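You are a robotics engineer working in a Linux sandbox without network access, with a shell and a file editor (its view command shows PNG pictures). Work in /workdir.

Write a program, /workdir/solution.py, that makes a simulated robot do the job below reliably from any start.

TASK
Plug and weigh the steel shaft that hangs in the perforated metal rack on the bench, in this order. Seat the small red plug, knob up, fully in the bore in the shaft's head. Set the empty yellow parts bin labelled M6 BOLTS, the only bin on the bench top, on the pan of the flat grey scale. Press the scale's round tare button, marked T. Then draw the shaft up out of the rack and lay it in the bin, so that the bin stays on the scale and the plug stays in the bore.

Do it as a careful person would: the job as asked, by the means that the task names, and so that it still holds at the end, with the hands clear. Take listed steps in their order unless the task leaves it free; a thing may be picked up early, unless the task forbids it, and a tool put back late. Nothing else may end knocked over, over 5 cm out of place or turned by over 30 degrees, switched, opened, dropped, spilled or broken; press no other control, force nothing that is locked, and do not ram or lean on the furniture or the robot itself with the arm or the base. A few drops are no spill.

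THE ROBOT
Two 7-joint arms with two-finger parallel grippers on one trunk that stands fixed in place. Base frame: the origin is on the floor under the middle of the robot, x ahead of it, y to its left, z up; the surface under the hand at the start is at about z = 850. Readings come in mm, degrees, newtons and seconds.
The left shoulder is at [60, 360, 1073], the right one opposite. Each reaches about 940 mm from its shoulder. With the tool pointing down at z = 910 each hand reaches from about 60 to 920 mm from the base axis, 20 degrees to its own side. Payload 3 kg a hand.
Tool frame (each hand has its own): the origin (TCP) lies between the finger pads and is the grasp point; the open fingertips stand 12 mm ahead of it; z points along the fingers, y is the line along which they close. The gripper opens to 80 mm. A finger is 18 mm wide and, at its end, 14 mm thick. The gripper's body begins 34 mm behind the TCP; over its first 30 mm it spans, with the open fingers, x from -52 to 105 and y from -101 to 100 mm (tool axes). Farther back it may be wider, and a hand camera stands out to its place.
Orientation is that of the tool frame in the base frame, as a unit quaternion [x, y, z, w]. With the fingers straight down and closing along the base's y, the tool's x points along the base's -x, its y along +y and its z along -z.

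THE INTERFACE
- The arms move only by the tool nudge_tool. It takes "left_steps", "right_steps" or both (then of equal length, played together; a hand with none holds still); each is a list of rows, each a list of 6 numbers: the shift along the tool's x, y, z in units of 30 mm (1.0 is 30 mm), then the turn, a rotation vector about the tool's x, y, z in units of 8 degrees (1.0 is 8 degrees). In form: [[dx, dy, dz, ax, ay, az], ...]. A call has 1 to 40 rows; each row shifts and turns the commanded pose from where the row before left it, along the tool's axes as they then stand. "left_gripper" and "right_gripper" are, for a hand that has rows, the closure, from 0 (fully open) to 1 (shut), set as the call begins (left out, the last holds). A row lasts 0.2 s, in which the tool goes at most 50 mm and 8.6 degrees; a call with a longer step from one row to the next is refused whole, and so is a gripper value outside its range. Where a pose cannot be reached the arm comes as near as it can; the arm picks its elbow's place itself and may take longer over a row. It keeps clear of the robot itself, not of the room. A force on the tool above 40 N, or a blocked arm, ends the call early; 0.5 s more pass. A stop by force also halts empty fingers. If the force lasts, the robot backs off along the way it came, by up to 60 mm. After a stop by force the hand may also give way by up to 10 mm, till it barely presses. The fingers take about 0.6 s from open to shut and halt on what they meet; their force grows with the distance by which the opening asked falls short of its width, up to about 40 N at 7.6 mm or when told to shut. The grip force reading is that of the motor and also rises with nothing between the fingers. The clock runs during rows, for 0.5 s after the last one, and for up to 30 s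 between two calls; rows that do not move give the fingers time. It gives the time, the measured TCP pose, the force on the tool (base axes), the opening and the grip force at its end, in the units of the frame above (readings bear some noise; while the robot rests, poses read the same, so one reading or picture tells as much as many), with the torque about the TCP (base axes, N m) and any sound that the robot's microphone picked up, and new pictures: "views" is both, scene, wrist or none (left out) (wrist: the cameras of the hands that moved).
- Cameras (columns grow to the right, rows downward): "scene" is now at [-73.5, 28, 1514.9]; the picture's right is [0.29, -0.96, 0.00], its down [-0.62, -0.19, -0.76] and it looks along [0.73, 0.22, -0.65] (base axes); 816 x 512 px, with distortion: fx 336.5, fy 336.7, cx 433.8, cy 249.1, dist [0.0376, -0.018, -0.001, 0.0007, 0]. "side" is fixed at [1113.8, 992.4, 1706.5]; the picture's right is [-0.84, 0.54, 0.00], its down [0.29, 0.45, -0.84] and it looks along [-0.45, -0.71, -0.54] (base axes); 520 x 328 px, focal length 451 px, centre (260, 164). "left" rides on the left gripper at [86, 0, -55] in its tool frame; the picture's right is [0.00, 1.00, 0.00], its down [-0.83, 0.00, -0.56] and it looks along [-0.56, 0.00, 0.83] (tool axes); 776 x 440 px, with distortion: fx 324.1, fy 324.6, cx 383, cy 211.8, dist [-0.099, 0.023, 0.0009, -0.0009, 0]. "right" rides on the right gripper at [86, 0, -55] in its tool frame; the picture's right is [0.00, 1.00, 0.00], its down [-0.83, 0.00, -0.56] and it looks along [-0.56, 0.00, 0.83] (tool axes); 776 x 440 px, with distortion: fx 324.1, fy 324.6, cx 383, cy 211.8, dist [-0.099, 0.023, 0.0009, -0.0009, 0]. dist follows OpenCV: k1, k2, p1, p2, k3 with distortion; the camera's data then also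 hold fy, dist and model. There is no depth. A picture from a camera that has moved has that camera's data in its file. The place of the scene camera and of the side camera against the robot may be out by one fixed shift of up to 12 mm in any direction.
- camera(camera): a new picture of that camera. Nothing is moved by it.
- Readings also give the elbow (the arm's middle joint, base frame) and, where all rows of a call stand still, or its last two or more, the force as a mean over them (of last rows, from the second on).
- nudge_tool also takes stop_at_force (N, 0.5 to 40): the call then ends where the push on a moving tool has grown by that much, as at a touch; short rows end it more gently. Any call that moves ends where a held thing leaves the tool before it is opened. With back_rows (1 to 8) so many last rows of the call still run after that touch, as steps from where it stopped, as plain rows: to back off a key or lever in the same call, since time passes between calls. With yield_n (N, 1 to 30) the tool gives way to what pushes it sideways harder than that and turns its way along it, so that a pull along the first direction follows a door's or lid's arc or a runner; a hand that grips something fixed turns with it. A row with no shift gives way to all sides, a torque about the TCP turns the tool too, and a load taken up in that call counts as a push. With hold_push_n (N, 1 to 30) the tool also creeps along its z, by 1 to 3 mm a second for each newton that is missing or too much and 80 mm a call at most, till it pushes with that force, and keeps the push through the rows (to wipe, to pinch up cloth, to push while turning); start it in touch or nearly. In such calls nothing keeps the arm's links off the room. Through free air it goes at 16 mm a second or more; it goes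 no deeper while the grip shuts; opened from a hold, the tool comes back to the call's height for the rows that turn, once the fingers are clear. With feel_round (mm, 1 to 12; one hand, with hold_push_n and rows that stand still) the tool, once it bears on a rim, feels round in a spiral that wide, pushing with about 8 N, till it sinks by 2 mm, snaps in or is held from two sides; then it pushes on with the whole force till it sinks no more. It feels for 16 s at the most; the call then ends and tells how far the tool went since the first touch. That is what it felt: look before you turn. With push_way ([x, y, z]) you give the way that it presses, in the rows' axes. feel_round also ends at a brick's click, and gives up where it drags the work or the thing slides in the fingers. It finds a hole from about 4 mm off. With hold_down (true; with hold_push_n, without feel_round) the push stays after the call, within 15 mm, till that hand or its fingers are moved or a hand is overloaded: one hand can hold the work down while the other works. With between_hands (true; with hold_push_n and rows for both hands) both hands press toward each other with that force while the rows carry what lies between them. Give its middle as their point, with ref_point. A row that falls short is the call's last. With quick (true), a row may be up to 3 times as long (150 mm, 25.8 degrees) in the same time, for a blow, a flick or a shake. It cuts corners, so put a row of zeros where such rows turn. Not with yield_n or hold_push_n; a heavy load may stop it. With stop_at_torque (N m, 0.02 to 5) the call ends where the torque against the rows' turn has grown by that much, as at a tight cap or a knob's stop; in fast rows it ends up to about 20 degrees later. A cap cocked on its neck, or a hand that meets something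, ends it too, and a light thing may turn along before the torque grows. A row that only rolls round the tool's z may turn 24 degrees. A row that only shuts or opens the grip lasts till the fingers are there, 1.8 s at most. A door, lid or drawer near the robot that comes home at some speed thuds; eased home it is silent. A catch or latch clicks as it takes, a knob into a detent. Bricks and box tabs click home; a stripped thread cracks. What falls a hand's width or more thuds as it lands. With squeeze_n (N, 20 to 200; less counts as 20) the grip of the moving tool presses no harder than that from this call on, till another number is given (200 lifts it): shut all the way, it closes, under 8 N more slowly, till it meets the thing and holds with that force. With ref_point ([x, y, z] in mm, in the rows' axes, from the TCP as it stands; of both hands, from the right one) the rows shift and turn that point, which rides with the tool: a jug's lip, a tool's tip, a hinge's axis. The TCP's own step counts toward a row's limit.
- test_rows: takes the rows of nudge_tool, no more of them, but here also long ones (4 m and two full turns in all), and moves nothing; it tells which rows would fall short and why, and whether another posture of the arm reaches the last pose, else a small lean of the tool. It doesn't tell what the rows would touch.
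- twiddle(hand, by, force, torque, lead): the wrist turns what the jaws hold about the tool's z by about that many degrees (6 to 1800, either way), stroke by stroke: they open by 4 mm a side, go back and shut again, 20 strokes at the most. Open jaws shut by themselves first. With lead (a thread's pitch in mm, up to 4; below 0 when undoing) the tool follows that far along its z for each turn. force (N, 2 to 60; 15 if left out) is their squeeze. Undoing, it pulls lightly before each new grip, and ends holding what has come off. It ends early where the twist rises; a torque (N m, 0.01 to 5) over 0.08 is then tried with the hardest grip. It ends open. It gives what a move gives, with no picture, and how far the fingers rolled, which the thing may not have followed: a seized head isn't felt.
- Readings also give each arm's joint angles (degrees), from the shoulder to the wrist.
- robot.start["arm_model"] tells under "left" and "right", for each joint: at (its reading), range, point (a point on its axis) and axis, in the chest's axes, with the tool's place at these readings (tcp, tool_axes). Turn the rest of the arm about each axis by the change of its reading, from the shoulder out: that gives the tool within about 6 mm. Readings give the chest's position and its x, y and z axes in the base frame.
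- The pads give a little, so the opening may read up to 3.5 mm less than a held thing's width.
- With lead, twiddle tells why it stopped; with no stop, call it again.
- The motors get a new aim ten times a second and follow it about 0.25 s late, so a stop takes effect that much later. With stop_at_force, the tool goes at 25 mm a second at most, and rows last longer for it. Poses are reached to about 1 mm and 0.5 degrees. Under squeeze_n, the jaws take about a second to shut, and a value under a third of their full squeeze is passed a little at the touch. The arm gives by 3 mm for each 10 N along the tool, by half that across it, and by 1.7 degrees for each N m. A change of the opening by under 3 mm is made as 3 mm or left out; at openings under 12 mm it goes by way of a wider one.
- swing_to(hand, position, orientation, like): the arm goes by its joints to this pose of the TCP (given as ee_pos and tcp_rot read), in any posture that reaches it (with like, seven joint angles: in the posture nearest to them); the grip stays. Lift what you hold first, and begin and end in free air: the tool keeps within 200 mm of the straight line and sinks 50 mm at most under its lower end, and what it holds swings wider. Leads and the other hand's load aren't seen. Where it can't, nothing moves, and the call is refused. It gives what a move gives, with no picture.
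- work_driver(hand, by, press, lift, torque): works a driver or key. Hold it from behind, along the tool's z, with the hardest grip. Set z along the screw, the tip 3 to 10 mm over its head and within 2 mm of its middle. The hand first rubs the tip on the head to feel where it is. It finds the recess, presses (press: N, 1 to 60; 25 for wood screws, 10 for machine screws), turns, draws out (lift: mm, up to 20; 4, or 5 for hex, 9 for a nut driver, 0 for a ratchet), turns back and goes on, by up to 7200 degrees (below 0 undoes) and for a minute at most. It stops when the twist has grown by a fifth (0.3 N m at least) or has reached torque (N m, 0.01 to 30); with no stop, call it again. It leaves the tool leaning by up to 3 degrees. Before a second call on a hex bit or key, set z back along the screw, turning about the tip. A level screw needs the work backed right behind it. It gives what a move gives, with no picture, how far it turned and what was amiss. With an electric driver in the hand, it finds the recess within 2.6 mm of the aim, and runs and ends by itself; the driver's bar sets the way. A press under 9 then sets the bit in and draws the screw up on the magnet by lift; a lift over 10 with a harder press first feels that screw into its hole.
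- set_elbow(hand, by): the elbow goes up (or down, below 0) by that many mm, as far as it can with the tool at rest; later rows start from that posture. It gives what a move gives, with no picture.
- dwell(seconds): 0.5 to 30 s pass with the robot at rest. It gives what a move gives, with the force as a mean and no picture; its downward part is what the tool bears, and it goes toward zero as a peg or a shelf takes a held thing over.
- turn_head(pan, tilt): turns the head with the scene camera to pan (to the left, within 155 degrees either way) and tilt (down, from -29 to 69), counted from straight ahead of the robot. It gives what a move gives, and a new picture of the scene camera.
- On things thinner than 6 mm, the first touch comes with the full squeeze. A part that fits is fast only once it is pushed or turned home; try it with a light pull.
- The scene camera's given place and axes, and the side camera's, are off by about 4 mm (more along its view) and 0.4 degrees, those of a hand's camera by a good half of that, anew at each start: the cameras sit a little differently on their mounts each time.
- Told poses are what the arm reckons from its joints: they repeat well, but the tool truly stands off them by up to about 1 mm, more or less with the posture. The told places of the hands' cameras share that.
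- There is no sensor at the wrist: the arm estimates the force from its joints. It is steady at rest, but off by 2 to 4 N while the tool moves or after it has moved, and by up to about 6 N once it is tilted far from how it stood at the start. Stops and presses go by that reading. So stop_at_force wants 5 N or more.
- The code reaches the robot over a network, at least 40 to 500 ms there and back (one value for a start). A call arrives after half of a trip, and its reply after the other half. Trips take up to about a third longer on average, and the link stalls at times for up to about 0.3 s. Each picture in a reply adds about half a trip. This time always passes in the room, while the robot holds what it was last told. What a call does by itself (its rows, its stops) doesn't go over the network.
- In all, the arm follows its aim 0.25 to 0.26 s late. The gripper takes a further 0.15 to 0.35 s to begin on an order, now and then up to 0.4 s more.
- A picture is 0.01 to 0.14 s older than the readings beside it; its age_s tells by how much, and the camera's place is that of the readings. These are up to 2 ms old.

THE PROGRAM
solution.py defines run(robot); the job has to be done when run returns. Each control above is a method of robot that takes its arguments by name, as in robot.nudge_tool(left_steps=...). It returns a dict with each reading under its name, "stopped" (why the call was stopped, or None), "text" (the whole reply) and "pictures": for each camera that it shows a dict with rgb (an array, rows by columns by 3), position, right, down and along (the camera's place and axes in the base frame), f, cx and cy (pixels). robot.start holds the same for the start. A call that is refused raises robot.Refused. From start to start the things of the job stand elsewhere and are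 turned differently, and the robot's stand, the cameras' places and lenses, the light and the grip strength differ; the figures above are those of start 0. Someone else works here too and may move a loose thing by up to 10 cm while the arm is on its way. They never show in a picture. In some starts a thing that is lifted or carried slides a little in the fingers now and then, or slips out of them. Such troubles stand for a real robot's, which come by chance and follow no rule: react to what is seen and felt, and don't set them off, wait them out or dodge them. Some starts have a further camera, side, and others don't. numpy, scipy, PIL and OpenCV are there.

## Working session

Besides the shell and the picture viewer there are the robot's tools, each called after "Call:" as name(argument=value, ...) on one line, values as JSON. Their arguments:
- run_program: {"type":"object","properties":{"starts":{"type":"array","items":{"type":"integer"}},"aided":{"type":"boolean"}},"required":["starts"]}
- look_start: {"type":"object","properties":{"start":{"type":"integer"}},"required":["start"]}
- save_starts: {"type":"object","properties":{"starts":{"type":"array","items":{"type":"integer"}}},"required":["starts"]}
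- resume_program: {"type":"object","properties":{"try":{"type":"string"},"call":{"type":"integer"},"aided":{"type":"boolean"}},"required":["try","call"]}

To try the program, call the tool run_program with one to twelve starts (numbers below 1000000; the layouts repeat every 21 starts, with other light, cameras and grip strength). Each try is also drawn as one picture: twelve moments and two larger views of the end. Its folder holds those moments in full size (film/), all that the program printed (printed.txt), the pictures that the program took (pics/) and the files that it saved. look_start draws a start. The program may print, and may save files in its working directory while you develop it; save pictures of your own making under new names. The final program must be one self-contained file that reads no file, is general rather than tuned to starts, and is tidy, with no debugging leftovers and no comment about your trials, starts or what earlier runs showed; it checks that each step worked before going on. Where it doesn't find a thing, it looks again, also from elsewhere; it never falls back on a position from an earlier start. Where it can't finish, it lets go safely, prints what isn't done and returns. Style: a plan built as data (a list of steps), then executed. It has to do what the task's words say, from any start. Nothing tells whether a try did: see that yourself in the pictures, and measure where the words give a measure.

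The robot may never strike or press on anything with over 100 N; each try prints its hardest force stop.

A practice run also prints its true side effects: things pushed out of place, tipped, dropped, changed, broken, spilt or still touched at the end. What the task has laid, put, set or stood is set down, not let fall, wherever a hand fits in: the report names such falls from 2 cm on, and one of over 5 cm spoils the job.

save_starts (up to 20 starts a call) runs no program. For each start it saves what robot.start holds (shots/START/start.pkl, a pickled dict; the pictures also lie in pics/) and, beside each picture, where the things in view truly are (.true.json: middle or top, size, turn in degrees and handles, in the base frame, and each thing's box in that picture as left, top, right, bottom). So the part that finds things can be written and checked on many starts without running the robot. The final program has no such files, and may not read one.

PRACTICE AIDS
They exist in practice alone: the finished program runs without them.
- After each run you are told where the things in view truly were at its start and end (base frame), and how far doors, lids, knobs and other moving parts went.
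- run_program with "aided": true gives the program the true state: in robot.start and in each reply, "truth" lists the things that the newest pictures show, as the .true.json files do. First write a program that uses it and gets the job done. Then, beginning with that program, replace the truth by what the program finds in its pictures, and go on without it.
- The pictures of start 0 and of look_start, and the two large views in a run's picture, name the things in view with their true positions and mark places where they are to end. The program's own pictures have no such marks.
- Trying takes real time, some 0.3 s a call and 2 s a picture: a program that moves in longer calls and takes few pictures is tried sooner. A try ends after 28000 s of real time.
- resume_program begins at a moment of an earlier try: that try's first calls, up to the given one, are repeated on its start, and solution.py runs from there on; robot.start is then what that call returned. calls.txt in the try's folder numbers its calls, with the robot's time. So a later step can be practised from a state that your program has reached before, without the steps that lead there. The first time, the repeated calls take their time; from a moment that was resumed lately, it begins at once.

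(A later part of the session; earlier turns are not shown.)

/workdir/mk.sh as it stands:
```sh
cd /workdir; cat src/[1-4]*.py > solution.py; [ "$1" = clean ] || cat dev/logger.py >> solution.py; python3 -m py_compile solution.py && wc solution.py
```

```bash
cd /workdir && cat src/3_motion.py
```

```text
# ------------------------------------------------------------ reach and room

Block = namedtuple("Block", "pose half padding", defaults=[0])
Option = namedtuple("Option", "hand way cost choice")
Route = namedtuple("Route", "hand way choice joints score")

# The hand as balls in the tool frame: x, y, z, radius.
HAND_BALLS = np.array([[x, y, -34, 0] for x in (-30, 30) for y in np.linspace(-101, 101, 9)]
                      + [[0, y, -66, 32] for y in np.linspace(-72, 72, 5)]
                      + [[-42, 0, -60, 14], [-42, 0, -80, 14], [92, 0, -62, 24], [58, 0, -80, 12],
                         [0, 0, -125, 50], [0, 0, -175, 55], [0, 0, -235, 55]], float)
FINGER_BALLS = np.array([[0, y, 0, 16] for y in (-47, 0, 47)], float)
LINK_RADIUS = 72.0
MAST_AT = (-165, 0, 50)         # what carries the head, in the chest's frame
STRETCHED = 27.0                # the elbow's angle when the arm is straight


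def block(frame, low, high):
    low, high = np.array(low, float), np.array(high, float)
    return Block(Pose(frame.place((low + high) / 2), frame.axes), (high - low) / 2)


def room_to(blocks, centres, radii):
    """The least gap between some balls and some blocks, for each set of balls."""
    room = np.full(centres.shape[:-2], np.inf)
    for pose, half, padding in blocks:
        beyond = abs(pose.local(centres)) - half
        gaps = np.linalg.norm(np.maximum(beyond, 0), axis=-1) + np.minimum(beyond.max(-1), 0) - radii
        room = np.minimum(room, gaps.min(-1) - padding)
    return room


class Arm:
    """An arm's kinematics, worked out for many postures at once."""

    def __init__(self, start, hand):
        model = start["arm_model"][hand]
        chest = Pose(np.array(start["chest position"], float), np.array(start["chest axes"], float).T)
        self.rest = np.array(model["at"], float)
        self.low, self.high = np.array(model["range"], float).T
        self.low[3] = STRETCHED
        self.points = chest.place(model["point"])
        axes = np.array(model["axis"]) @ chest.axes.T
        self.axes = axes / np.linalg.norm(axes, axis=1, keepdims=True)
        tool_axes = Rotation.from_matrix(np.transpose(model["tool_axes"])).as_matrix()
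        self.tool = chest.then(Pose(np.array(model["tcp"]), tool_axes))
        self.side, self.shoulder = SIDE[hand], self.points[0]
        self.pan_sense = np.sign(self.axes[0, 2])
        self.roll_sense = np.sign(self.axes[6] @ self.tool.axes[:, 2])
        self.column = Block(level(*self.shoulder).shifted(-170 * Z), 170 * Z, 66)
        self.mast = Block(chest.then(level(*MAST_AT)), 450 * Z, 110)
        self.parked_blocks = [self.column._replace(padding=92),
                              Block(level(*self.shoulder).shifted(640 * Z), np.array([150, 150, 0]), 150)]

    def parked(self, azimuth):
        """The posture with the hand raised over the shoulder, which is narrowest toward the azimuth."""
        return np.array([self.pan_sense * azimuth, -45, 0, 80, 0, 87, 0], float)

    def folded(self, azimuth, roll):
        """The posture with the hand drawn in, high and pointing down."""
        return np.array([self.pan_sense * azimuth, -42, 0, 135, 0, 87, roll], float)

    def bearing(self, point):
        return heading(point - self.shoulder)

    def forward(self, joints):
        """Tool positions, tool axes, and a point and a direction for each joint."""
        spin, shift = np.tile(np.eye(3), (len(joints), 1, 1)), np.zeros((len(joints), 3))
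        points, axes = [], []
        for point, axis, angle in zip(self.points, self.axes, np.radians(joints - self.rest).T[..., None, None]):
            points.append(spin @ point + shift)
            axes.append(spin @ axis)
            cross = np.cross(np.eye(3), axis)
            spin = spin @ (np.eye(3) + np.sin(angle) * cross + (1 - np.cos(angle)) * (cross @ cross))
            shift = points[-1] - spin @ point
        return spin @ self.tool.at + shift, spin @ self.tool.axes, np.stack(points, 1), np.stack(axes, 1)

    def pose(self, joints):
        at, axes, _, _ = self.forward(joints[None])
        return Pose(at[0], axes[0])

    def solve(self, joints, at, axes, rounds):
        """The postures that reach these poses with the least motion, and by how much they miss."""
        for _ in range(rounds):
            now_at, now_axes, points, pivots = self.forward(joints)
            error = np.c_[(at - now_at) / 300, np.cross(now_axes, axes, axis=1).sum(2) / 2]
            rates = np.concatenate([np.cross(pivots, now_at[:, None] - points) / 300, pivots], 2)
            damped = rates.swapaxes(1, 2) @ rates + 1e-4 * np.eye(6)
            change = (rates @ np.linalg.solve(damped, error[..., None]))[..., 0]
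            change *= 0.4 / np.maximum(abs(change).max(1, keepdims=True), 0.4)
            joints = np.clip(joints + np.degrees(change), self.low, self.high)
        return joints, np.linalg.norm(at - now_at, axis=1) + 40 * np.linalg.norm(axes - now_axes, axis=(1, 2))

    def postures(self, at, axes, swivel):
        """Elbow-up postures for these poses, with the elbow swung aside by about `swivel`."""
        wrists = at - 200 * axes[..., 2] - self.shoulder
        joints = np.tile([0.0, 5, swivel, 100, 0, 75, 0], (len(at), 1))
        joints[:, 0] = self.pan_sense * np.degrees(np.arctan2(wrists[:, 1], wrists[:, 0])) - swivel
        rest = self.forward(joints)[1].swapaxes(1, 2) @ axes
        roll = np.degrees(np.arctan2(rest[:, 1, 0] - rest[:, 0, 1], rest[:, 0, 0] + rest[:, 1, 1]))
        middle = (self.low[6] + self.high[6]) / 2
        joints[:, 6] = middle + wrap(self.roll_sense * roll - middle)
        return self.solve(joints, at, axes, 14)

    def after(self, joints, way):
        """The posture at the end of a way that begins in this one."""
        for pose in along(way, 70, 14):
            joints = self.solve(joints[None], pose.at[None], pose.axes[None], 4)[0][0]
        return joints

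    def links(self, joints):
        """The middles of balls: one for the bulge beside the wrist, then the forearm from the elbow to the wrist."""
        _, _, points, axes = self.forward(joints)
        elbow, wrist = points[:, 3:4], points[:, 4:5]
        forearm = elbow + (wrist - elbow) * np.linspace(0, 1, 5)[:, None]
        return np.concatenate([wrist - 62 * self.side * axes[:, 5:6], forearm], 1)

    def room(self, joints, blocks, balls=HAND_BALLS):
        """The least gap between the arm and the blocks, its own column or the mast, for each posture."""
        at, axes, _, _ = self.forward(joints)
        centres = at[:, None] + balls[:, :3] @ axes.swapaxes(1, 2)
        return np.minimum(room_to([*blocks, self.column, self.mast], centres, balls[:, 3]),
                          room_to(blocks, self.links(joints), LINK_RADIUS))

    def drawn_in(self, joints):
        """The folded posture that faces the same way as this one."""
        return self.folded(self.bearing((self.links(joints[None])[0, -1] + self.pose(joints).at) / 2), joints[6])

    def detours(self, first, last, blocks):
        """The clearest ways from one posture to another, as lists of postures, the shortest first."""
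        here, there = self.drawn_in(first), self.drawn_in(last)
        detours = [[], [(first + last + here + there) / 4], [(first + here) / 2, (last + there) / 2],
                   [(here + there) / 2], [here], [there], [here, there], [here, self.folded(0, 0), there]]
        lacks = []
        for detour in detours:
            stations = [first, *detour, last]
            trail = np.concatenate([np.linspace(a, b, 25) for a, b in zip(stations, stations[1:])])
            room = self.room(trail, blocks, np.r_[HAND_BALLS, FINGER_BALLS])
            lacks.append(max(min(room[0], room[-1], 40) - 3 - room.min(), 0))
        return [[*detours[k], last] for k in np.argsort(lacks, kind="stable") if lacks[k] < min(lacks) + 15]

    def judge(self, ways, blocks, swivel):
        """For each way the posture to begin it in, and how much it leaves to spare in the joints and in the room."""
        count = max(map(len, ways))
        stations = [[way[min(k, len(way) - 1)] for way in ways] for k in range(count)]
        at, axes = (np.array([[pose[part] for pose in poses] for poses in stations]) for part in (0, 1))
        first, miss = self.postures(at[0], axes[0], swivel)
        joints, spare = first.copy(), np.where(miss < 2, np.inf, -np.inf)
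        for k in range(count):
            live = np.flatnonzero(spare > 0)
            if not len(live):
                break
            after, miss = self.solve(joints[live], at[k, live], axes[k, live], 4)
            limits = np.minimum(after - self.low, self.high - after).min(1)
            jerk = abs(after - joints[live]).max(1)
            spare[live] = np.min([spare[live], limits, 45 - jerk, self.room(after, blocks)], 0)
            spare[live[miss >= 2]] = -1
            joints[live] = after
        return first, spare


# -------------------------------------------------------------------- motion

class Setback(Exception):
    """An attempt that did not come off; `undone` is the act of an earlier step that has to be done again."""

    def __init__(self, reason, undone=None):
        super().__init__(reason)
        self.undone = undone


class Refusal(Setback):
    """A call that the robot would not carry out."""


def rows_through(poses):
    return np.reshape([np.r_[before.local(after.at) / 30, turn_between(before.axes, after.axes) / 8]
                       for before, after in zip(poses, poses[1:])], (-1, 6))


class Body:
    """The robot, moved by poses rather than rows."""

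    def __init__(self, robot):
        self.robot = robot
        self.readings = dict(robot.start)
        self.arms = {hand: Arm(robot.start, hand) for hand in SIDE}
        self.shunned = []           # routes that led to a setback

    def call(self, control, **arguments):
        try:
            reply = getattr(self.robot, control)(**arguments)
        except self.robot.Refused as refusal:
            raise Refusal(f"{control} was refused: {refusal}") from refusal
        self.readings.update(reply)
        return reply

    def pose(self, hand):
        return Pose(np.array(self.readings[f"{hand}_ee_pos"], float),
                    Rotation.from_quat(self.readings[f"{hand}_tcp_rot"]).as_matrix())

    def joints(self, hand):
        return np.array(self.readings[f"{hand}_joint angles"], float)

    def gap(self, hand):
        return self.readings[f"{hand}_finger_gap"]

    def picture(self, camera):
        return Picture(self.call("camera", camera=camera)["pictures"][camera])

    def head_picture(self, pan, tilt):
        return Picture(self.call("turn_head", pan=float(pan), tilt=float(tilt))["pictures"]["scene"])

    def nudge(self, hand, rows, gap=None, **options):
        options[f"{hand}_steps"] = np.asarray(rows, float).tolist()
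        if gap is not None:
            options[f"{hand}_gripper"] = 1 - gap / OPENING
        return self.call("nudge_tool", **options)

    def grip(self, hand, gap):
        self.nudge(hand, np.zeros((5, 6)), gap)
        return self.gap(hand)

    def follow(self, hand, way, step, swing, **options):
        """Take the tool through some poses; the reply of the last call tells whether it was stopped."""
        rows = np.r_[rows_through(along([self.pose(hand), *way], step, swing)), np.zeros((1, 6))]
        for begin in range(0, len(rows), 40):
            reply = self.nudge(hand, rows[begin:begin + 40], **options)
            if reply["stopped"]:
                break
        return reply

    def move(self, hand, way, step=40, swing=8, within=6.0, **options):
        """A move through free air, which has to arrive."""
        for _ in range(3):
            stopped = self.follow(hand, way, step, swing, **options)["stopped"]
            if stopped:
                raise Setback(stopped)
            way = way[-1:]
            miss = apart(self.pose(hand), way[0])
            if miss < within:
                return
        if miss > 6:
            raise Setback(f"the {hand} hand fell short of its aim")

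    def feel(self, hand, way, force, step=5):
        """A slow move that ends at a touch, with the reply."""
        return self.follow(hand, way, step, 2, stop_at_force=force)

    def settle(self, hand, way, force):
        """Lower a load till it rests. The force reading wanders, so a touch is felt for twice."""
        if self.feel(hand, way, force, step=3)["stopped"]:
            self.feel(hand, way[-1:], force, step=2)

    def swing(self, hand, joints):
        """Go to a posture straight through the joints, in parts that keep the tool near a line."""
        arm, now = self.arms[hand], self.joints(hand)
        if abs(joints - now).max() < 1:
            return
        halfway = (now + joints) / 2
        begin, middle, end = arm.pose(now), arm.pose(halfway), arm.pose(joints)
        if length(middle.at - (begin.at + end.at) / 2) > 130 or middle.at[2] < min(begin.at[2], end.at[2]) - 30:
            self.swing(hand, halfway)
        reply = self.call("swing_to", hand=hand, position=end.at.tolist(), like=joints.tolist(),
                          orientation=Rotation.from_matrix(end.axes).as_quat().tolist())
        if reply["stopped"]:
            raise Setback(reply["stopped"])

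    def travel(self, hand, joints, blocks):
        """Take an empty hand to a posture round the blocks, by another way where the robot refuses one."""
        for rank in range(6):
            detours = self.arms[hand].detours(self.joints(hand), joints, blocks)
            with suppress(Refusal):
                for station in detours[rank % len(detours)]:
                    self.swing(hand, station)
                return
        raise Setback(f"the {hand} arm finds no way to its next posture")

    def choose(self, options, blocks, least=4.0):
        """The best of some options, by what it leaves to spare, its cost and how far off it begins."""
        best = None
        for hand, arm in self.arms.items():
            own = [option for option in options if option.hand == hand]
            ways = [along(option.way, 70, 14) for option in own]
            costs = [option.cost + 6 * sum(route.hand == hand and apart(route.way[0], option.way[0]) < 12
                                           for route in self.shunned) for option in own]
            for swivel in (0, 35, -35) if own else ():
                first, spare = arm.judge(ways, blocks + self.arms[other_hand(hand)].parked_blocks, swivel)
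                scores = np.minimum(spare, 22) - costs - abs(first - self.joints(hand)).max(1) / 60 - abs(swivel) / 20
                k = np.where(spare > least, scores, -np.inf).argmax()
                if spare[k] > least and (best is None or scores[k] > best.score):
                    best = Route(hand, own[k].way, own[k].choice, first[k], scores[k])
        return best

    def can_follow(self, hand, way):
        """Whether the robot itself finds a way in reach from where the hand is."""
        rows = rows_through([self.pose(hand), *way])
        return f"{hand} hand would fall short" not in self.call("test_rows", **{f"{hand}_steps": rows[:40].tolist()})


def other_hand(hand):
    return "left" if hand == "right" else "right"
```

```bash
cd /workdir && sed -n 1,380p src/4_job.py
```

```text
# ----------------------------------------------------------------------- job

# The choices in moving a thing; angles are headings or leans.
PlugMove = namedtuple("PlugMove", "hold pick goal put lean steep slant", defaults=[0])
BinMove = namedtuple("BinMove", "wall spin tilt goal sweep under_way higher")
ShaftMove = namedtuple("ShaftMove", "azimuth spin early")

# Openings that tell of a good hold.
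KNOB_GAP, FLANGE_GAP, WALL_GAP, HEAD_GAP = (8, 15), (8, 45), (1, 8), (39, 48)
PLUG_OPENING = 50.0
NOUGHT_WIDTH = (22, 35)         # of "0 g" on the display
COCKED = 12.0                   # how far the plug leans while its edge finds the bore
SHAFT_HOLD = 164.0              # from the shaft's tip to where its head is gripped
TIP_REST = -85.0                # where along the bin the tip is to lie


def knob_hold(tilt, spin):
    """The tool in the plug's frame: on the knob, the fingertips just clear of the flange."""
    tips = 12 * math.cos(math.radians(tilt)) + 9 * math.sin(math.radians(tilt))
    return Pose(Z * (KNOB[0] + tips + 1.5), pointing(0, tilt, spin))


def flange_hold(lean, aside, tilt, spin):
    """The tool in the frame of a lying plug: across its flange, the fingertips clear of what it lies on."""
    axes = turn(Y, -lean) @ pointing(aside, tilt, spin)
    return Pose(Z * PLUG_WAIST - 6 * axes[:, 2], axes)


def cocked_plug(side, slide, height, share):
    """The plug in the bore's frame, leaning to one side and slid toward it."""
    return Pose(np.array([0, side * slide, height]), turn(X, -side * share * COCKED))


def bin_hold(move):
    """The tool in the bin's frame: on the middle of its left (1), right (-1) or back (0) wall."""
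    at = [-5, move.wall * (BIN_WIDE - WALL) / 2] if move.wall else [(WALL - BIN_LONG) / 2, 0]
    return Pose(np.r_[at, BIN_HIGH - 16], pointing(0 if move.wall else 90, move.tilt, move.spin))


def shaft_hold(move):
    """The tool in the frame of the shaft's tip: on the head, clear of the plug."""
    return Pose(np.array([-2.5, 0, SHAFT_HOLD]), pointing(0, 60, move.spin))


class Job:
    """What is known of the bench, and the skills and checks of which the plan is made."""

    def __init__(self, robot):
        self.body = Body(robot)
        self.rack = self.bore = self.scale = self.bin = self.plug = None
        self.holding = None         # the hand that has something in it
        self.trail = []             # the way by which that thing has come
        self.route = None           # the last one that was begun
        self.gaze = np.array(robot.start["head pan, tilt"], float)
        self.head_view = None

    # -- the room

    def blocks(self, *without):
        """What the arms keep off. The bench beside the rack counts as taken: by machines left, by tools right."""
        (deep, wide), bench = RACK_HALF, BENCH - RACK_TOP
        blocks = {
            "bench": block(self.rack, (-deep - STRIP - 20, -1500, -500), (600, 1500, bench)),
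            "plate": block(self.rack, (-deep - 5, -wide - 5, -12), (deep, wide + 5, 0)),
            "base": block(self.rack, (-deep - 8, -wide - 5, bench), (deep, wide + 5, bench + 35)),
            "inside": block(self.rack, (-deep + 35, -wide, bench), (deep, wide, 0)),
            "left post": block(self.rack, (-deep + 5, wide - 35, bench), (deep, wide + 5, 0)),
            "right post": block(self.rack, (-deep + 5, -wide - 5, bench), (deep, 35 - wide, 0)),
            "machines": block(self.rack, (-deep - 15, wide + 40, bench), (600, 1200, 500)),
            "tools": block(self.rack, (-deep - 15, -1200, bench), (600, -wide, bench + 42)),
            "jars": block(self.rack, (-deep + 150, -1200, bench), (600, -wide, bench + 130)),
            "shaft": block(self.bore, (-24, -24, -48), (24, 24, 18)) if self.bore else
            block(self.rack, (-deep, -wide, 0), (deep, wide, 50)),
            "scale": self.scale and Block(self.scale.then(level(*SCALE_MIDDLE)), np.r_[SCALE_HALF, 3]),
            "bin": self.bin and self.bin_block()}
        return [item for name, item in blocks.items() if item and name not in without]

    def bin_block(self):
        return block(self.bin, BIN_SOLID.min(0), BIN_SOLID.max(0))

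    def bin_walls(self):
        x, y = BIN_LONG / 2, BIN_WIDE / 2
        return [block(self.bin, *corners) for corners in (
            [(-x, -y, 0), (WALL - x, y, BIN_HIGH)], [(x - WALL, -y, 0), (x, y, LIP_HIGH)],
            [(-x, -y, 0), (x - 20, WALL - y, BIN_HIGH)], [(-x, y - WALL, 0), (x - 20, y, BIN_HIGH)])]

    def in_bin(self, point):
        return bool(self.bin) and (abs(self.bin.local(point)[:2]) < [BIN_LONG / 2, BIN_WIDE / 2]).all()

    def ground(self, point):
        """The height of the scale or the bench under a point."""
        on_scale = self.scale and (abs(self.scale.local(point) - SCALE_MIDDLE)[:2] < SCALE_HALF).all()
        return PAN_TOP if on_scale else BENCH

    def floor(self, point):
        """The height of whatever a small thing would rest on under a point."""
        if self.bore and length((point - self.bore.at)[:2]) < HEAD_RADIUS + STEM[2] and point[2] > HEAD_TOP - 10:
            return HEAD_TOP
        if (abs(self.rack.local(point)[:2]) < RACK_HALF).all() and point[2] > RACK_TOP - 40:
            return RACK_TOP
        return self.bin.at[2] + WALL if self.in_bin(point) else self.ground(point)

    def strip(self):
        """The middle of the free bench in front of the rack."""
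        return self.rack.then(level(-RACK_HALF[0] - STRIP / 2, 0, BENCH - RACK_TOP))

    def travel(self, hand, joints):
        other = self.body.arms[other_hand(hand)]
        self.body.travel(hand, joints, other.parked_blocks + (self.blocks() if self.rack else []))

    def park(self, hand, azimuth=0.0):
        parked = self.body.arms[hand].parked(azimuth)
        if abs(self.body.joints(hand) - parked)[:6].max() > 10:
            self.travel(hand, parked)

    def begin(self, route):
        """Bring a route's hand to where the route begins, with the other one out of the way."""
        self.route = route
        other = self.body.arms[other_hand(route.hand)]
        trail = np.concatenate([pose.place(HAND_BALLS[:, :3]) for pose in route.way])
        nearest = min(trail, key=lambda point: length(point - other.shoulder))
        self.park(other_hand(route.hand), other.bearing(nearest) if length(nearest - other.shoulder) < 300 else 0)
        self.travel(route.hand, route.joints)
        if len(route.way) > 1 and not self.body.can_follow(route.hand, route.way):
            raise Setback(f"the {route.hand} arm cannot go the way that was chosen")

    def shun_route(self):
        """Have the next attempt go about it in another way, if there is one."""
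        if self.route:
            self.body.shunned.append(self.route)

    def grasp(self, hand, gaps, name):
        self.body.grip(hand, 0)
        self.trail = [self.body.pose(hand)]
        self.check_hold(hand, gaps, name)

    def carry(self, hand, way, gaps, name, **options):
        """Move with a thing in the hand, and make sure that it is still there."""
        self.trail += way
        try:
            self.body.move(hand, way, **options)
        finally:
            self.check_hold(hand, gaps, name)

    def check_hold(self, hand, gaps, name):
        self.holding = hand if self.body.gap(hand) > min(gaps[0], 5) else None
        if not gaps[0] < self.body.gap(hand) < gaps[1]:
            raise Setback(f"the {name} is not held right" if self.holding else f"the {name} is not in the hand")

    def release(self, hand, gap):
        self.body.grip(hand, gap)
        self.holding = None

    def rise(self, hand, by):
        """Go straight up, however far the arm's aim has sunk into what it pressed on."""
        self.body.follow(hand, [self.body.pose(hand).shifted(by * Z)], 30, 8)

    def make_safe(self):
        """Put what is held back the way it came, and lift low hands clear."""
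        if self.holding:
            hand, trail = self.holding, along(self.trail, 25, 6)
            reached = np.argmin([apart(pose, self.body.pose(hand)) for pose in trail])
            self.body.follow(hand, trail[reached:0:-1], 25, 8)
            self.body.settle(hand, [trail[0].shifted(-4 * Z)], 7)
            self.release(hand, min(self.body.gap(hand) + 25, OPENING))
        for hand in SIDE:
            height = self.body.pose(hand).at[2]
            if height < HEAD_TOP + 50:
                self.rise(hand, min(HEAD_TOP + 60 - height, 130))

    # -- looking

    def inspect(self, point, distance, finder, facing=None, hands=tuple(SIDE)):
        """What a finder makes of a close picture of a point, taken by whichever hand is best placed."""
        options = []
        for hand, spin, lean in itertools.product(hands, (0, 180), (10, 25)):
            ahead = self.body.arms[hand].bearing(point) if facing is None else facing
            for aside in (0, 28, -28, 60, -60) if facing is None else (0, 25, -25):
                axes = pointing(ahead + aside, lean + (34 if spin else -34), spin)
                options.append(Option(hand, [looking_at(point, axes, distance)], abs(aside) / 100 + lean / 20, None))
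        route = self.body.choose(options, self.blocks())
        if route is None:
            return None
        self.begin(route)
        found = finder(self.body.picture(route.hand))
        if found is None:
            self.shun_route()
        return found

    def overview(self, pan=0, tilt=0):
        self.hands_clear()
        return self.body.head_picture(*(self.gaze + (pan, tilt)))

    def views(self):
        """Pictures of the bench, from more and more places."""
        yield self.head_view or self.overview()
        for azimuth, (hand, arm) in itertools.product((0, 50, -35), self.body.arms.items()):
            self.park(other_hand(hand))
            self.travel(hand, arm.folded(azimuth * SIDE[hand], 0))
            yield self.body.picture(hand)
        for pan, tilt in ((-35, 0), (35, 0), (0, 20), (0, -15)):
            yield self.overview(pan, tilt)

    def search(self, name, finder):
        for picture in self.views():
            found = finder(picture)
            if found:
                return found
        raise Setback(f"the {name} is not to be seen")

    def locate(self, name, known, spots, close_up):
        """A thing as it is seen from close by: where it was, or wherever a search shows something like it."""
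        def confirmed(picture):
            return next(filter(None, map(close_up, filter(None, spots(picture)))), None)

        return known and close_up(known) or self.search(name, confirmed)

    def survey(self):
        """Find the rack and the bin roughly, and the shaft's bore and the scale from close by."""
        self.head_view = first = self.overview()
        try:
            self.rack, heads = self.search("rack", self.rack_and_heads)
            self.scale = self.search("scale", self.scale_on_strip)
            self.bin = self.search("bin", lambda picture: find_bin(picture, self.ground))
        finally:
            self.head_view = None
        self.view_bore(heads)
        self.view_display()
        self.plug = next(iter(self.plug_spots(first)), None)

    @staticmethod
    def rack_and_heads(picture):
        rack = find_rack(picture)
        return rack and (rack, likely_heads(picture, rack))

    def scale_on_strip(self, picture):
        return find_scale(picture, self.strip(), (STRIP / 2 + 40, 800), 1.5)

    def view_bore(self, heads):
        """Look into the likely heads till one shows the bore, and place the rack by the hole under that."""
        for head in heads[:6]:
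            self.bore = self.inspect(head, 240, partial(find_bore, near=head, within=150))
            if self.bore:
                error = min((self.bore.at - hole for hole in self.rack.place(RACK_HOLES)), key=length)
                self.rack = self.rack.shifted(error * [1, 1, 0])
                return
        raise Setback("the shaft's bore is not to be seen")

    def view_display(self):
        """Look down on the display from its front, and place the scale by that; gives the width of the writing."""
        def close_up(scale):
            def read(picture):
                seen = find_scale(picture, scale.then(level(*DISPLAY_AT)), (140, 190), 3.5)
                return seen and (seen, text_width(picture, seen))

            return self.inspect(scale.place(DISPLAY_AT), 260, read, scale.yaw)

        self.scale, width = self.locate("scale", self.scale, lambda picture: [self.scale_on_strip(picture)], close_up)
        return width

    def view_bin(self, hands=tuple(SIDE)):
        """Look down into the bin, and place it by that."""
        def close_up(known):
            return self.inspect(known.at + 40 * Z, 350, partial(find_bin, floor=self.ground, known=known), hands=hands)

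        self.bin = self.locate("bin", self.bin, lambda picture: [find_bin(picture, self.ground)], close_up)

    # -- the plug

    def plug_spots(self, picture):
        """Where on the bench or the rack there is something red of the plug's size, the likeliest first."""
        spots = []
        for blob in picture.red_blobs():
            z = RACK_TOP
            for _ in range(3):
                point = picture.on_level(blob.middle, z + 17)[0]
                z = self.floor(point)
            if self.bore and length(picture.on_level(blob.middle, HEAD_TOP + 5)[0] - self.bore.at) < 45:
                point, z = self.bore.at + Z, HEAD_TOP - STEM[1]
            depth, aside, _ = self.strip().local(point)
            if 300 < blob.area * picture.grain(point) ** 2 < 2200 and -160 < depth < 300 and abs(aside) < 1000:
                spots.append((abs(depth), level(*point[:2], z)))
        return [spot for _, spot in sorted(spots, key=lambda pair: pair[0])]

    def plug_in(self, picture, known, within=130):
        seated = length((known.at - self.bore.at)[:2]) < within and find_seated_plug(picture, self.bore.at)
        return seated or find_loose_plug(picture, known.at, within, self.floor)

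    def view_plug(self):
        def close_up(spot):
            return self.inspect(spot.at + 17 * Z, 230, partial(self.plug_in, known=spot))

        known, self.plug = self.plug, None
        self.plug = self.locate("plug", known, lambda picture: self.plug_spots(picture)[:2], close_up)

    def plug_way(self, move):
        """From above the plug, by the grip and the carry, to above where it was put."""
        standing = self.plug.lean < 20
        grip = (level(*self.plug.at, move.pick) if standing else self.plug).then(move.hold)
        waist = self.plug.place(PLUG_WAIST * Z)
        spot = {"bore": self.bore.at - STEM[1] * Z, "pan": self.scale.at, "spot": np.r_[waist[:2], self.floor(waist)]}
        put = resting_plug(*spot[move.goal], move.put, move.lean).then(move.hold)
        away = Z - move.slant * grip.axes[:, 2] * [1, 1, 0]
        over, lifted = put.shifted(30 * Z), grip.shifted((45 if move.slant else 30) * away)
        if move.steep:
            height = max(lifted.at[2], over.at[2]) + (0 if move.goal == "bore" else 70)
            path = [Pose(np.r_[end.at[:2], height], end.axes) for end in (lifted, over)]
        else:
            front = over.shifted(self.rack.axes @ [-95, -60, 0]) if move.goal == "bore" else over
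            half = between(lifted, front, length(front.at - lifted.at) / 2 + 1, 360)[0]
            path = [half.shifted(min(lifted.at[2] - half.at[2], 0) / 2 * Z), front]
        near = grip.shifted(34 * away)
        return [near.shifted(66 * Z), near, grip, lifted, *path, over, put, put.shifted(100 * Z)]

    def upright_moves(self, hand, goal, steep):
        """The ways to take a standing plug by its knob, with their costs."""
        arm = self.body.arms[hand]
        start, end = arm.bearing(self.plug.at), arm.bearing((self.bore if goal == "bore" else self.scale).at)
        holds = [(15, 180), (30, 180), (45, 180)] + ([] if goal == "bore" else [(0, 180), (10, 0), (25, 0)])
        for (tilt, spin), pick, put in itertools.product(holds, (0, 25, -25, 50, -50, 80, -80), (0, 25, -25, 50)):
            yield (PlugMove(knob_hold(tilt, spin), start + pick * SIDE[hand], goal, end + put * SIDE[hand], 0, steep,
                            4 * (spin == 0)),
                   abs(tilt - 28) / 8 + (abs(pick) + abs(put)) / 60 + 8 * (spin == 0))

    def righting_moves(self, _hand, goal, steep):
        """The ways to turn a lying plug onto its foot or, from its knob, onto its stem with the knob this way."""
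        leans = (0, 22) if self.plug.lean < 100 else (ON_STEM,)
        for lean, tilt, spin, twist in itertools.product(leans, range(11, -56, -11), (0, 180), range(-180, 180, 45)):
            put = self.plug.yaw + twist
            yield (PlugMove(flange_hold(self.plug.lean, 0, tilt, spin), 0, goal, put, lean, steep),
                   abs(twist) / 60 + (abs(wrap(put - 180)) / 20 if lean == ON_STEM else lean / 8))

    def fetching_moves(self, _hand, goal, steep):
        """The ways to bring a lying plug into the open with its knob this way, gripped as it comes."""
        holds = [(0, 180), (35, 180), (22, 0)]
        for azimuth, (tilt, spin), put in itertools.product(range(-90, 91, 15), holds, range(0, 360, 45)):
            aside = self.rack.yaw + azimuth - self.plug.yaw
            hold = flange_hold(self.plug.lean, aside, tilt, spin)
            yield (PlugMove(hold, 0, goal, put, self.plug.lean, steep, 4 * (spin == 0)),
                   5 * abs(math.sin(math.radians(2 * aside))) + abs(put - 180) / 20)

    def plug_route(self):
        """Into the bore if one hand can do that; else to where the next attempt can take it better."""
        if self.plug.lean < 20:
            stages = [(self.upright_moves, "bore"), (self.upright_moves, "pan")]
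        else:
            stages = [(self.righting_moves, "spot"), (self.righting_moves, "pan"), (self.fetching_moves, "pan")]
        blocks = self.blocks("bin", "shaft") + self.bin_walls() if self.in_bin(self.plug.at) else self.blocks("shaft")
        for (moves, goal), steep in itertools.product(stages, (False, True) if self.plug.at[2] < RACK_TOP else [True]):
            options = [Option(hand, self.plug_way(move), cost, move)
                       for hand in SIDE for move, cost in moves(hand, goal, steep)]
            route = self.body.choose([option for option in options if self.plug_has_room(option)], blocks)
            if route:
                return route
        raise Setback("no arm can take the plug")

    def plug_has_room(self, option):
        """The open fingertips land on nothing higher than the plug's floor, and a low carry keeps off the bin."""
        grip, path = option.way[2], np.array([pose.at for pose in option.way[3:-2]])
        tips = grip.place([[x, y, 12] for x in (-11, 11) for y in (-41, -22, 22, 41)])
        trail = np.linspace(path[:-1], path[1:], 8).reshape(-1, 3) - 18 * Z
        return (all(self.floor(tip) < tip[2] for tip in tips)
                and (option.choice.steep or room_to([self.bin_block()], trail, 26) > 0))

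    def sight_bore(self, route):
        """Place the bore as the hand's camera shows it from where the plug will be offered to it."""
        hand, over = route.hand, route.way[-3]
        self.begin(Route(hand, route.way[::-1], None, self.body.arms[hand].after(route.joints, route.way), 0))
        self.body.move(hand, [over], gap=OPENING)
        self.bore = find_bore(self.body.picture(hand), self.bore.at, 30) or self.bore
        self.rise(hand, 70)

    def hover_over_plug(self, route):
        """Look at the plug from just above till it is seen twice in one place, following it a little way."""
        self.begin(route)
        for _ in range(5):
            self.body.move(route.hand, [self.plug_way(route.choice)[1]], gap=PLUG_OPENING)
            known, self.plug = self.plug, self.plug_in(self.body.picture(route.hand), self.plug)
            if self.plug is None or apart(self.plug, known) > 25:
                break
```

```bash
cd /workdir && sed -n 380,700p src/4_job.py
```

```text
                break
            if apart(self.plug, known) < 2.5:
                return
        raise Setback("the plug is not where it was")

    def take_plug(self, route, gaps):
        """Grip the plug where a last look shows it, and give the way from there on."""
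        hand, move = route.hand, route.choice
        self.hover_over_plug(route)
        _, near, grip, *way = self.plug_way(move)
        self.body.move(hand, [near.shifted((grip.at - near.at) / 4)], within=1.2)
        if self.body.feel(hand, [grip], 8)["stopped"]:
            raise Setback("the fingers met something on their way down to the plug")
        self.grasp(hand, gaps, "plug")
        return way

    def seat_plug(self):
        self.view_plug()
        route = self.plug_route()
        hand, move = route.hand, route.choice
        gaps = KNOB_GAP if self.plug.lean < 20 else FLANGE_GAP
        if move.goal == "bore":
            self.sight_bore(route)
        *path, put, above = self.take_plug(route, gaps)
        try:
            self.carry(hand, path, gaps, "plug")
            if move.goal == "bore":
                self.insert_plug(hand, move.hold)
            else:
                self.body.settle(hand, [put.shifted(-4 * Z)], 5)
            self.check_hold(hand, gaps, "plug")
        except Setback:
            self.plug = None
            raise
        self.plug = self.body.pose(hand).then(move.hold.inverse())
        self.release(hand, PLUG_OPENING)
        self.rise(hand, 30)
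        self.body.move(hand, [above])

    def insert_plug(self, hand, hold):
        """Dip an edge of the cocked plug into the bore, slide it to the wall, straighten the plug and push it home."""
        body, side = self.body, SIDE[hand]
        for error in ((0, 0), (0, side), (2.2, 0), (-2.2, 0), (0, -2 * side)):
            self.rise(hand, 30)         # away from its reflection in the head
            self.check_hold(hand, KNOB_GAP, "plug")
            tool = body.pose(hand)
            held = find_held_plug(body.picture(hand), tool, hold) or tool.then(hold.inverse())
            bore, grasp = level(*self.bore.at, held.yaw).then(level(*error, 0)), held.inverse().then(tool)

            def offered(slide, height, share):
                return bore.then(cocked_plug(side, slide, height, share)).then(grasp)

            def foot():
                return bore.local(body.pose(hand).then(grasp.inverse()).at)[2]

            def press_along(*way):
                body.follow(hand, way, 1, 1.2, hold_push_n=6, push_way=(-Z @ body.pose(hand).axes).tolist())
                self.check_hold(hand, KNOB_GAP, "plug")

            self.carry(hand, [offered(-4, 12, 1)], KNOB_GAP, "plug", step=10, swing=4, within=1.5)
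            body.feel(hand, [offered(-4, -6, 1)], 5, step=2)
            rim = np.clip(foot(), 0, 7)
            press_along(offered(2.5, foot(), 1))
            press_along(offered(1.5, foot(), 0.5), offered(0.5, foot(), 0))
            if foot() < rim - 6:
                body.feel(hand, [body.pose(hand).shifted(-18 * Z)], 20, step=3)
                if foot() < rim + 4 - STEM[1]:
                    return
            elif 1.5 < foot() < 9:      # it stands on the head, so it has slid by that much
                hold = hold.shifted(foot() * Z)
            self.rise(hand, 14 - foot())
        raise Setback("the plug did not enter the bore")

    def plug_is_seated(self):
        """A last look from just above, which also gives the best place for the bore."""
        if length((self.plug.at - self.bore.at)[:2]) > 12:
            return False
        seen = find_seated_plug(self.body.picture(self.route.hand), self.bore.at)
        if seen is None or length((seen.at - self.bore.at)[:2]) > 6:
            return False
        self.bore = seen.shifted(STEM[1] * Z)
        return True

    # -- the bin

    def bin_way(self, move):
        """From above the bin, by the grip and a low carry that turns it clear of the rack, to above its goal.

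        It turns by `under_way` before it travels and by the rest of `sweep` after; with None, as it travels."""
        start, goal = self.rack.inverse().then(self.bin), self.rack.inverse().then(move.goal)
        height = max(start.at[2] + 20, PAN_TOP + 16 - RACK_TOP) + move.higher
        stations = [(0, 0), (0.8, move.sweep), (1, move.sweep)] if move.under_way is None else \
            [(0, 0), (0, move.under_way), (1, move.under_way), (1, move.sweep)]
        path = [level(*start.at[:2], height, start.yaw)]
        for first, second in zip(stations, stations[1:]):
            for share, angle in np.linspace(first, second, 2 + int(abs(second[1] - first[1]) / 15)):
                x, y, _ = start.at + share * (goal.at - start.at)
                reach = (BIN_SOLID @ turn(Z, start.yaw + angle)[0]).max()
                path.append(level(min(x, -RACK_HALF[0] - 36 - reach), y, height, start.yaw + angle))
        path += [level(*goal.at[:2], height, goal.yaw), goal.shifted(16 * Z)]
        path = [pose for pose, following in zip(path, [*path[1:], goal]) if apart(pose, following) > 0.1]
        poses = [self.bin.shifted(130 * Z), self.bin.shifted(55 * Z), self.bin,
                 *(self.rack.then(pose) for pose in path), move.goal, move.goal.shifted(130 * Z)]
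        return [pose.then(bin_hold(move)) for pose in poses]

    def bin_options(self, goals, plain):
        """The ways to bring the bin to one of some goals: the plain ones, or all."""
        walls, tilts, heights = ((1, -1), [0], [0]) if plain else ((1, -1, 0), (0, 15, -15), (0, 35))
        crosswise = [] if plain else [wrap(self.rack.yaw + yaw - self.bin.yaw) for yaw in (0, 180)]
        for wall, spin, tilt, higher, (goal, cost) in itertools.product(walls, (0, 180), tilts, heights, goals):
            short = wrap(goal.yaw - self.bin.yaw)
            cost += abs(tilt) / 8 + higher / 10 + 8 * (wall == 0)
            for sweep in (short, short - math.copysign(360, short)):
                for under_way in (None, 0, sweep, *crosswise):
                    turning = abs(sweep) if under_way is None else 20 + abs(under_way) + abs(sweep - under_way)
                    if abs(sweep) < 230 and turning < 260:
                        move = BinMove(wall, spin, tilt, goal, sweep, under_way, higher)
                        way = self.bin_way(move)
                        yield from (Option(hand, way, cost + turning / 30, move) for hand in SIDE)

    def bin_goals(self):
        return [self.scale.then(level(*BIN_AT, lip)) for lip in (90, -90)]

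    def bin_route(self):
        """Onto the pan, across it, with the lip where the shaft can be laid over it; else turned part way."""
        goals = [(goal, -lay.score) for goal in self.bin_goals() for lay in [self.shaft_route(goal)] if lay]
        aside = self.scale.local(self.bin.at)[1]
        y = self.strip().local(self.scale.place([0, math.copysign(max(abs(aside), 210), aside), 0]))[1]
        part_way = [(self.strip().then(level(-25, y, 0, yaw)), 0) for yaw in (0, 180)]
        part_way = [pair for pair in part_way if apart(pair[0], self.bin) > 40]
        for stage, plain in itertools.product((goals, part_way), (True, False)):
            route = self.body.choose(list(self.bin_options(stage, plain)), self.blocks("bin"), 8 if plain else 4)
            if route:
                return route
        raise Setback("no arm can take the bin")

    def place_bin(self):
        self.view_display()
        self.view_bin()
        route = self.bin_route()
        hand, move = route.hand, route.choice
        _, hover, grip, *path, put, above = route.way
        self.begin(route)
        self.body.move(hand, [hover], gap=60)
        seen = refit_bin(self.body.picture(hand), self.bin)
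        if seen is None or not close_to(seen.then(bin_hold(move)), grip, (40, 12, 6)):
            raise Setback("the bin is not where it was")
        self.body.move(hand, [grip.shifted(35 * Z)], within=2)
        if self.body.feel(hand, [grip], 8)["stopped"]:
            raise Setback("the fingers met something on their way down to the bin's wall")
        self.grasp(hand, WALL_GAP, "bin")
        try:
            self.carry(hand, path, WALL_GAP, "bin", step=30, within=2)
            self.body.settle(hand, [put.shifted(-8 * Z)], 6)
            self.release(hand, 36)
        finally:
            if not self.holding:
                left = self.body.pose(hand).then(bin_hold(move).inverse())
                self.bin = level(*left.at[:2], self.ground(left.at), left.yaw)
        self.rise(hand, 45)
        self.body.move(hand, [above])

    def bin_is_on_pan(self):
        self.view_bin()
        return self.bin_is_centred(1)

    def bin_is_centred(self, slack):
        return any(close_to(self.bin, goal, slack * np.array([16, 9, 5])) for goal in self.bin_goals())

    # -- the tare button

    def tare_way(self, axes):
        """Shut fingers come down on the button with their lowest edge."""
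        edge = np.array([math.copysign(9, -axes[2, 0]), 0, 12])
        touch = Pose(self.scale.place(BUTTON_AT - 2 * X) - axes @ edge, axes)
        return [touch.shifted(self.scale.axes @ [-10, 0, 110]), touch.shifted(10 * Z), touch.shifted(-10 * Z)]

    def press_tare(self):
        if self.view_display() is None:
            raise Setback("the scale's display cannot be read")
        if not self.bin_is_centred(1.6):
            raise Setback("the bin does not stand on the pan", Job.place_bin)
        aims = [(pointing(self.scale.yaw + aside, tilt, spin), abs(aside) / 5 + abs(tilt - 30) / 10)
                for aside, tilt, spin in itertools.product((0, 8, -8), (22, 28, 35, 45), (0, 180))]
        options = [Option(hand, self.tare_way(axes), cost, None) for hand in SIDE for axes, cost in aims]
        route = self.body.choose(options, self.blocks("scale"))
        if route is None:
            raise Setback("the bin leaves no room at the tare button", Job.place_bin)
        hand, (above, near, pressed) = route.hand, route.way
        self.begin(route)
        self.body.move(hand, [near], gap=0, within=2)
        self.body.feel(hand, [pressed], 9, step=1.5)
        self.rise(hand, 25)
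        self.body.move(hand, [above])
        self.body.grip(hand, OPENING)

    def scale_is_tared(self):
        """With the bin on it, the display shows a lone nought."""
        width = self.view_display()
        return width is not None and NOUGHT_WIDTH[0] < width < NOUGHT_WIDTH[1]

    # -- the shaft

    def shaft_draw(self, move):
        """To the head, and up with it till the tip is clear of the rack."""
        grip = level(*(self.bore.at - SHAFT_LENGTH * Z), move.azimuth).then(shaft_hold(move))
        back = -grip.axes[:, 2]
        return [grip.shifted(75 * back + 45 * Z), grip.shifted(35 * back), grip,
                grip.shifted((RACK_TOP + 16 - HEAD_TOP + SHAFT_LENGTH) * Z)]

    def shaft_pose(self, move, bin_pose, lean, rise):
        """The tool with the shaft's tip `rise` above the bin's floor, and its head leaning toward the lip."""
        roll = wrap(move.azimuth - bin_pose.yaw) * (1 - move.early) * max(1 - lean / 50, 0)
        edge = np.array([TIP_REST + min(rise, 20), -10 * (bin_pose.axes[:, 1] @ self.rack.axes[:, 0]), WALL + rise])
        tip = Pose(edge, turn(Y, lean)).then(level(-TIP_RADIUS, 0, 0, roll))
        return bin_pose.then(tip).then(shaft_hold(move))

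    def shaft_route(self, bin_pose):
        options = []
        for (hand, arm), spin, aside, early in itertools.product(
                self.body.arms.items(), (180, 0), range(-60, 76, 15), (0, 0.5, 1)):
            move = ShaftMove(arm.bearing(self.bore.at) + aside * SIDE[hand], spin, early)
            if abs(wrap(move.azimuth - bin_pose.yaw)) < 170:
                way = [*self.shaft_draw(move), self.shaft_pose(move, bin_pose, 0, RACK_TOP + 13 - PAN_TOP),
                       *(self.shaft_pose(move, bin_pose, lean, 0) for lean in (0, 10, 20, 30, 40, 50, 66, 82))]
                options.append(Option(hand, [*way, way[-1].shifted(150 * Z)], 3 * (spin == 0) + early, move))
        low_bin = block(bin_pose, BIN_SOLID.min(0), BIN_SOLID.max(0) * [1, 1, 0.4])
        return self.body.choose(options, [*self.blocks("bin", "shaft"), low_bin])

    def lay_shaft(self):
        route = self.shaft_route(self.bin)
        if route is None:
            raise Setback("no arm can lay the shaft in the bin where it stands", Job.place_bin)
        hand, move = route.hand, route.choice
        self.view_bin([hand])
        if not self.bin_is_centred(2):
            raise Setback("the bin no longer stands on the pan", Job.place_bin)
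        self.begin(route)
        if not red_blobs_near(self.body.picture(hand), self.bore.at + 6 * Z, 14, (150, 1300)):
            if self.inspect(self.bore.at, 240, partial(find_bore, near=self.bore.at, within=20)):
                raise Setback("the plug is no longer in the bore", Job.seat_plug)
            raise Setback("the plugged shaft is not in the rack")
        _, near, grip, drawn = self.shaft_draw(move)
        self.body.move(hand, [near], gap=OPENING, within=1.5)
        if self.body.feel(hand, [grip], 8)["stopped"]:
            self.body.move(hand, [near])
            raise Setback("the hand met something on its way to the shaft's head")
        self.grasp(hand, HEAD_GAP, "shaft")
        self.carry(hand, [drawn], HEAD_GAP, "shaft", step=30)
        self.carry(hand, [self.shaft_pose(move, self.bin, 0, rise) for rise in (RACK_TOP + 13 - PAN_TOP, 30)],
                   HEAD_GAP, "shaft")
        upright = self.shaft_pose(move, self.bin, 0, 0)
        self.carry(hand, [upright.shifted(12 * Z)], HEAD_GAP, "shaft")
        self.body.settle(hand, [upright.shifted(-8 * Z)], 7)
        self.check_hold(hand, HEAD_GAP, "shaft")
        slid = self.body.pose(hand).at[2] - upright.at[2]

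        def leaning(lean):
            shaft = turn(self.bin.axes[:, 1], lean) @ Z
            return self.shaft_pose(move, self.bin, lean, 0).shifted(slid * shaft + 3 * Z)

        self.carry(hand, [leaning(lean) for lean in range(0, 71, 5)], HEAD_GAP, "shaft", step=20, swing=6)
        self.body.settle(hand, [leaning(lean) for lean in (74, 78, 82)], 8)
        self.release(hand, 56)
        self.rise(hand, 60)
        self.rise(hand, 100)

    def shaft_is_in_bin(self):
        """The plug lies in the bin with its stem out of sight, and the bin, still on the pan, is weighed as loaded."""
        self.view_bin()
        plugged = shows_laid_plug(self.body.picture(self.route.hand), self.bin)
        width = self.view_display()
        return plugged and self.bin_is_centred(3) and width is not None and width > NOUGHT_WIDTH[1]

    def hands_clear(self):
        for hand in SIDE:
            self.park(hand)


Step = namedtuple("Step", "name act check tries")

PLAN = [
    Step("clear the view", Job.hands_clear, None, 2),
    Step("find the things", Job.survey, None, 2),
    Step("seat the plug in the shaft's bore", Job.seat_plug, Job.plug_is_seated, 14),
    Step("set the bin on the scale", Job.place_bin, Job.bin_is_on_pan, 14),
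    Step("press the tare button", Job.press_tare, Job.scale_is_tared, 5),
    Step("lay the shaft in the bin", Job.lay_shaft, Job.shaft_is_in_bin, 12),
    Step("draw the hands clear", Job.hands_clear, None, 2),
]


def attempt(job, index):
    """Try a step once, and give the one to go on with: the next, the same again or one that has come undone."""
    step = PLAN[index]
    try:
        step.act(job)
        return index + 1 if step.check is None or step.check(job) else index
    except Setback as setback:
        print(f"{step.name}: {setback}")
        job.shun_route()
        with suppress(Setback):
            job.make_safe()
        return [other.act for other in PLAN].index(setback.undone) if setback.undone else index


def run(robot):
    job, index = Job(robot), 0
    tries = [step.tries for step in PLAN]
    while index < len(PLAN) and tries[index]:
        tries[index] -= 1
        index = attempt(job, index)
    if index < len(PLAN):
        with suppress(Setback):
            job.hands_clear()
        print("Not done:", "; ".join(step.name for step in PLAN[index:-1]) or PLAN[-1].name)
    else:
        print("Done.")
```

```bash
cd /workdir && sh mk.sh clean && ls runs | tail -15 && for s in 0 5 6 10; do echo == $s; cat runs/037_start$s/printed.txt | head -30; ls runs/037_start$s/pics | wc -l; done; cat mont.py; cat /tmp/t.py
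```

```text
 1496  8982 75053 solution.py
036_start1005
036_start1006
036_start1007
036_start1008
036_start1009
036_start1010
036_start1011
037_start0
037_start10
037_start1001
037_start2
037_start3
037_start5
037_start6
037_start8
== 0
seat the plug in the shaft's bore: hook: dropped at [ 2.6 -2.   8.5]
seat the plug in the shaft's bore: the plug is not where it was
seat the plug in the shaft's bore: the plug is not where it was
seat the plug in the shaft's bore: the plug is not where it was
seat the plug in the shaft's bore: the plug is not where it was
seat the plug in the shaft's bore: the plug is not where it was
seat the plug in the shaft's bore: the plug is not where it was
seat the plug in the shaft's bore: the plug is not where it was
seat the plug in the shaft's bore: the plug is not where it was
seat the plug in the shaft's bore: the plug is not where it was
seat the plug in the shaft's bore: the plug is not where it was
seat the plug in the shaft's bore: the plug is not where it was
seat the plug in the shaft's bore: the plug is not where it was
seat the plug in the shaft's bore: the plug is not where it was
Not done: seat the plug in the shaft's bore; set the bin on the scale; press the tare button; lay the shaft in the bin
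122
== 5
seat the plug in the shaft's bore: hook: dropped at [3.3 1.7 1. ]
seat the plug in the shaft's bore: the plug is not where it was
seat the plug in the shaft's bore: the plug is not where it was
seat the plug in the shaft's bore: the plug is not where it was
seat the plug in the shaft's bore: the plug is not where it was
seat the plug in the shaft's bore: the plug is not where it was
seat the plug in the shaft's bore: the plug is not where it was
seat the plug in the shaft's bore: the plug is not where it was
seat the plug in the shaft's bore: the plug is not where it was
seat the plug in the shaft's bore: the plug is not where it was
seat the plug in the shaft's bore: the plug is not where it was
seat the plug in the shaft's bore: the plug is not where it was
seat the plug in the shaft's bore: the plug is not where it was
seat the plug in the shaft's bore: the plug is not where it was
Not done: seat the plug in the shaft's bore; set the bin on the scale; press the tare button; lay the shaft in the bin
124
== 6
seat the plug in the shaft's bore: hook: dropped at [ 2.6 -0.3  2.5]
seat the plug in the shaft's bore: the plug is not where it was
seat the plug in the shaft's bore: the plug is not where it was
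seat the plug in the shaft's bore: the plug is not where it was
seat the plug in the shaft's bore: the plug is not where it was
seat the plug in the shaft's bore: the plug is not where it was
seat the plug in the shaft's bore: the plug is not where it was
seat the plug in the shaft's bore: the plug is not where it was
seat the plug in the shaft's bore: the plug is not where it was
seat the plug in the shaft's bore: the plug is not where it was
seat the plug in the shaft's bore: the plug is not where it was
seat the plug in the shaft's bore: the plug is not where it was
seat the plug in the shaft's bore: the plug is not where it was
seat the plug in the shaft's bore: the plug is not where it was
Not done: seat the plug in the shaft's bore; set the bin on the scale; press the tare button; lay the shaft in the bin
124
== 10
seat the plug in the shaft's bore: hook: dropped at [-1.  -3.8 -2.2]
seat the plug in the shaft's bore: the plug is not where it was
seat the plug in the shaft's bore: the plug is not where it was
seat the plug in the shaft's bore: the plug is not where it was
seat the plug in the shaft's bore: the plug is not where it was
seat the plug in the shaft's bore: the plug is not in the hand
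seat the plug in the shaft's bore: the plug is not where it was
seat the plug in the shaft's bore: the plug is not where it was
seat the plug in the shaft's bore: the plug is not where it was
seat the plug in the shaft's bore: the plug is not where it was
seat the plug in the shaft's bore: the plug is not where it was
seat the plug in the shaft's bore: the plug is not held right
seat the plug in the shaft's bore: the plug is not where it was
seat the plug in the shaft's bore: the plug is not where it was
Not done: seat the plug in the shaft's bore; set the bin on the scale; press the tare button; lay the shaft in the bin
108
import sys, cv2, numpy as np
def mont(files, out, cols, scale=1.0):
    ims=[cv2.imread(f) for f in files]
    h=max(i.shape[0] for i in ims); w=max(i.shape[1] for i in ims)
    rows=(len(ims)+cols-1)//cols
    M=np.zeros((rows*h,cols*w,3),np.uint8)
    for k,(i,f) in enumerate(zip(ims,files)):
        i=i.copy(); cv2.putText(i,f[-40:],(3,12),0,0.45,(0,255,0),1)
        M[k//cols*h:k//cols*h+i.shape[0],k%cols*w:k%cols*w+i.shape[1]]=i
    if scale!=1: M=cv2.resize(M,None,fx=scale,fy=scale,interpolation=cv2.INTER_AREA if scale<1 else cv2.INTER_CUBIC)
    cv2.imwrite(out,M)
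if __name__=='__main__':
    mont(sys.argv[4:],sys.argv[1],int(sys.argv[2]),float(sys.argv[3]))
import sys; sys.path.insert(0,'/workdir')
from tp import *
import tp
from PIL import Image
def load(f):
    d=json.load(open(f[:-4]+'.json')); d['rgb']=np.array(Image.open(f).convert('RGB')); return Picture(d)
j=job(14)
for n in ('046_left','049_left','053_right','057_left','062_left','066_right','070_left','072_left','082_left','087_left','097_right','107_right','109_right','169_left','181_left'):
    p=load(f'runs/036_start1001/pics/{n}.png'); spots=j.plug_spots(p)
    r=j.plug_in(p,level(750,82,HEAD_TOP-STEM[1]))
    print(n,round(length(p.pose.at-j.bore.at)),[s.at for s in spots][:1], r and (r.at,round(r.lean)))
# normal close-ups: how far is the fitted height from the floor
rp=tp.resting_plug; offs=[]
for d in sorted(glob.glob('runs/03[2356]_start*')):
    i=int(d.split('start')[1])%21; j=job(i)
    for f in sorted(glob.glob(d+'/pics/0[0-3]*t.png')):
        if f.split('/')[-1].startswith('000'): continue
        p=load(f)
        if length(p.pose.at-j.plug.at)<300:
            for blob in red_blobs_near(p,j.plug.at+17*Z,12):
                x,y,_=p.on_level(blob.middle,BENCH+17)[0]
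                fit=p.fit(blob.rim,PLUG_SOLIDS,level,[x,y,BENCH,0],[10,10,2,1]); offs.append((round(fit.pose.at[2]-BENCH,1),round(fit.share,2),f))
offs.sort(); print(len(offs),offs[:3],offs[-3:])
```

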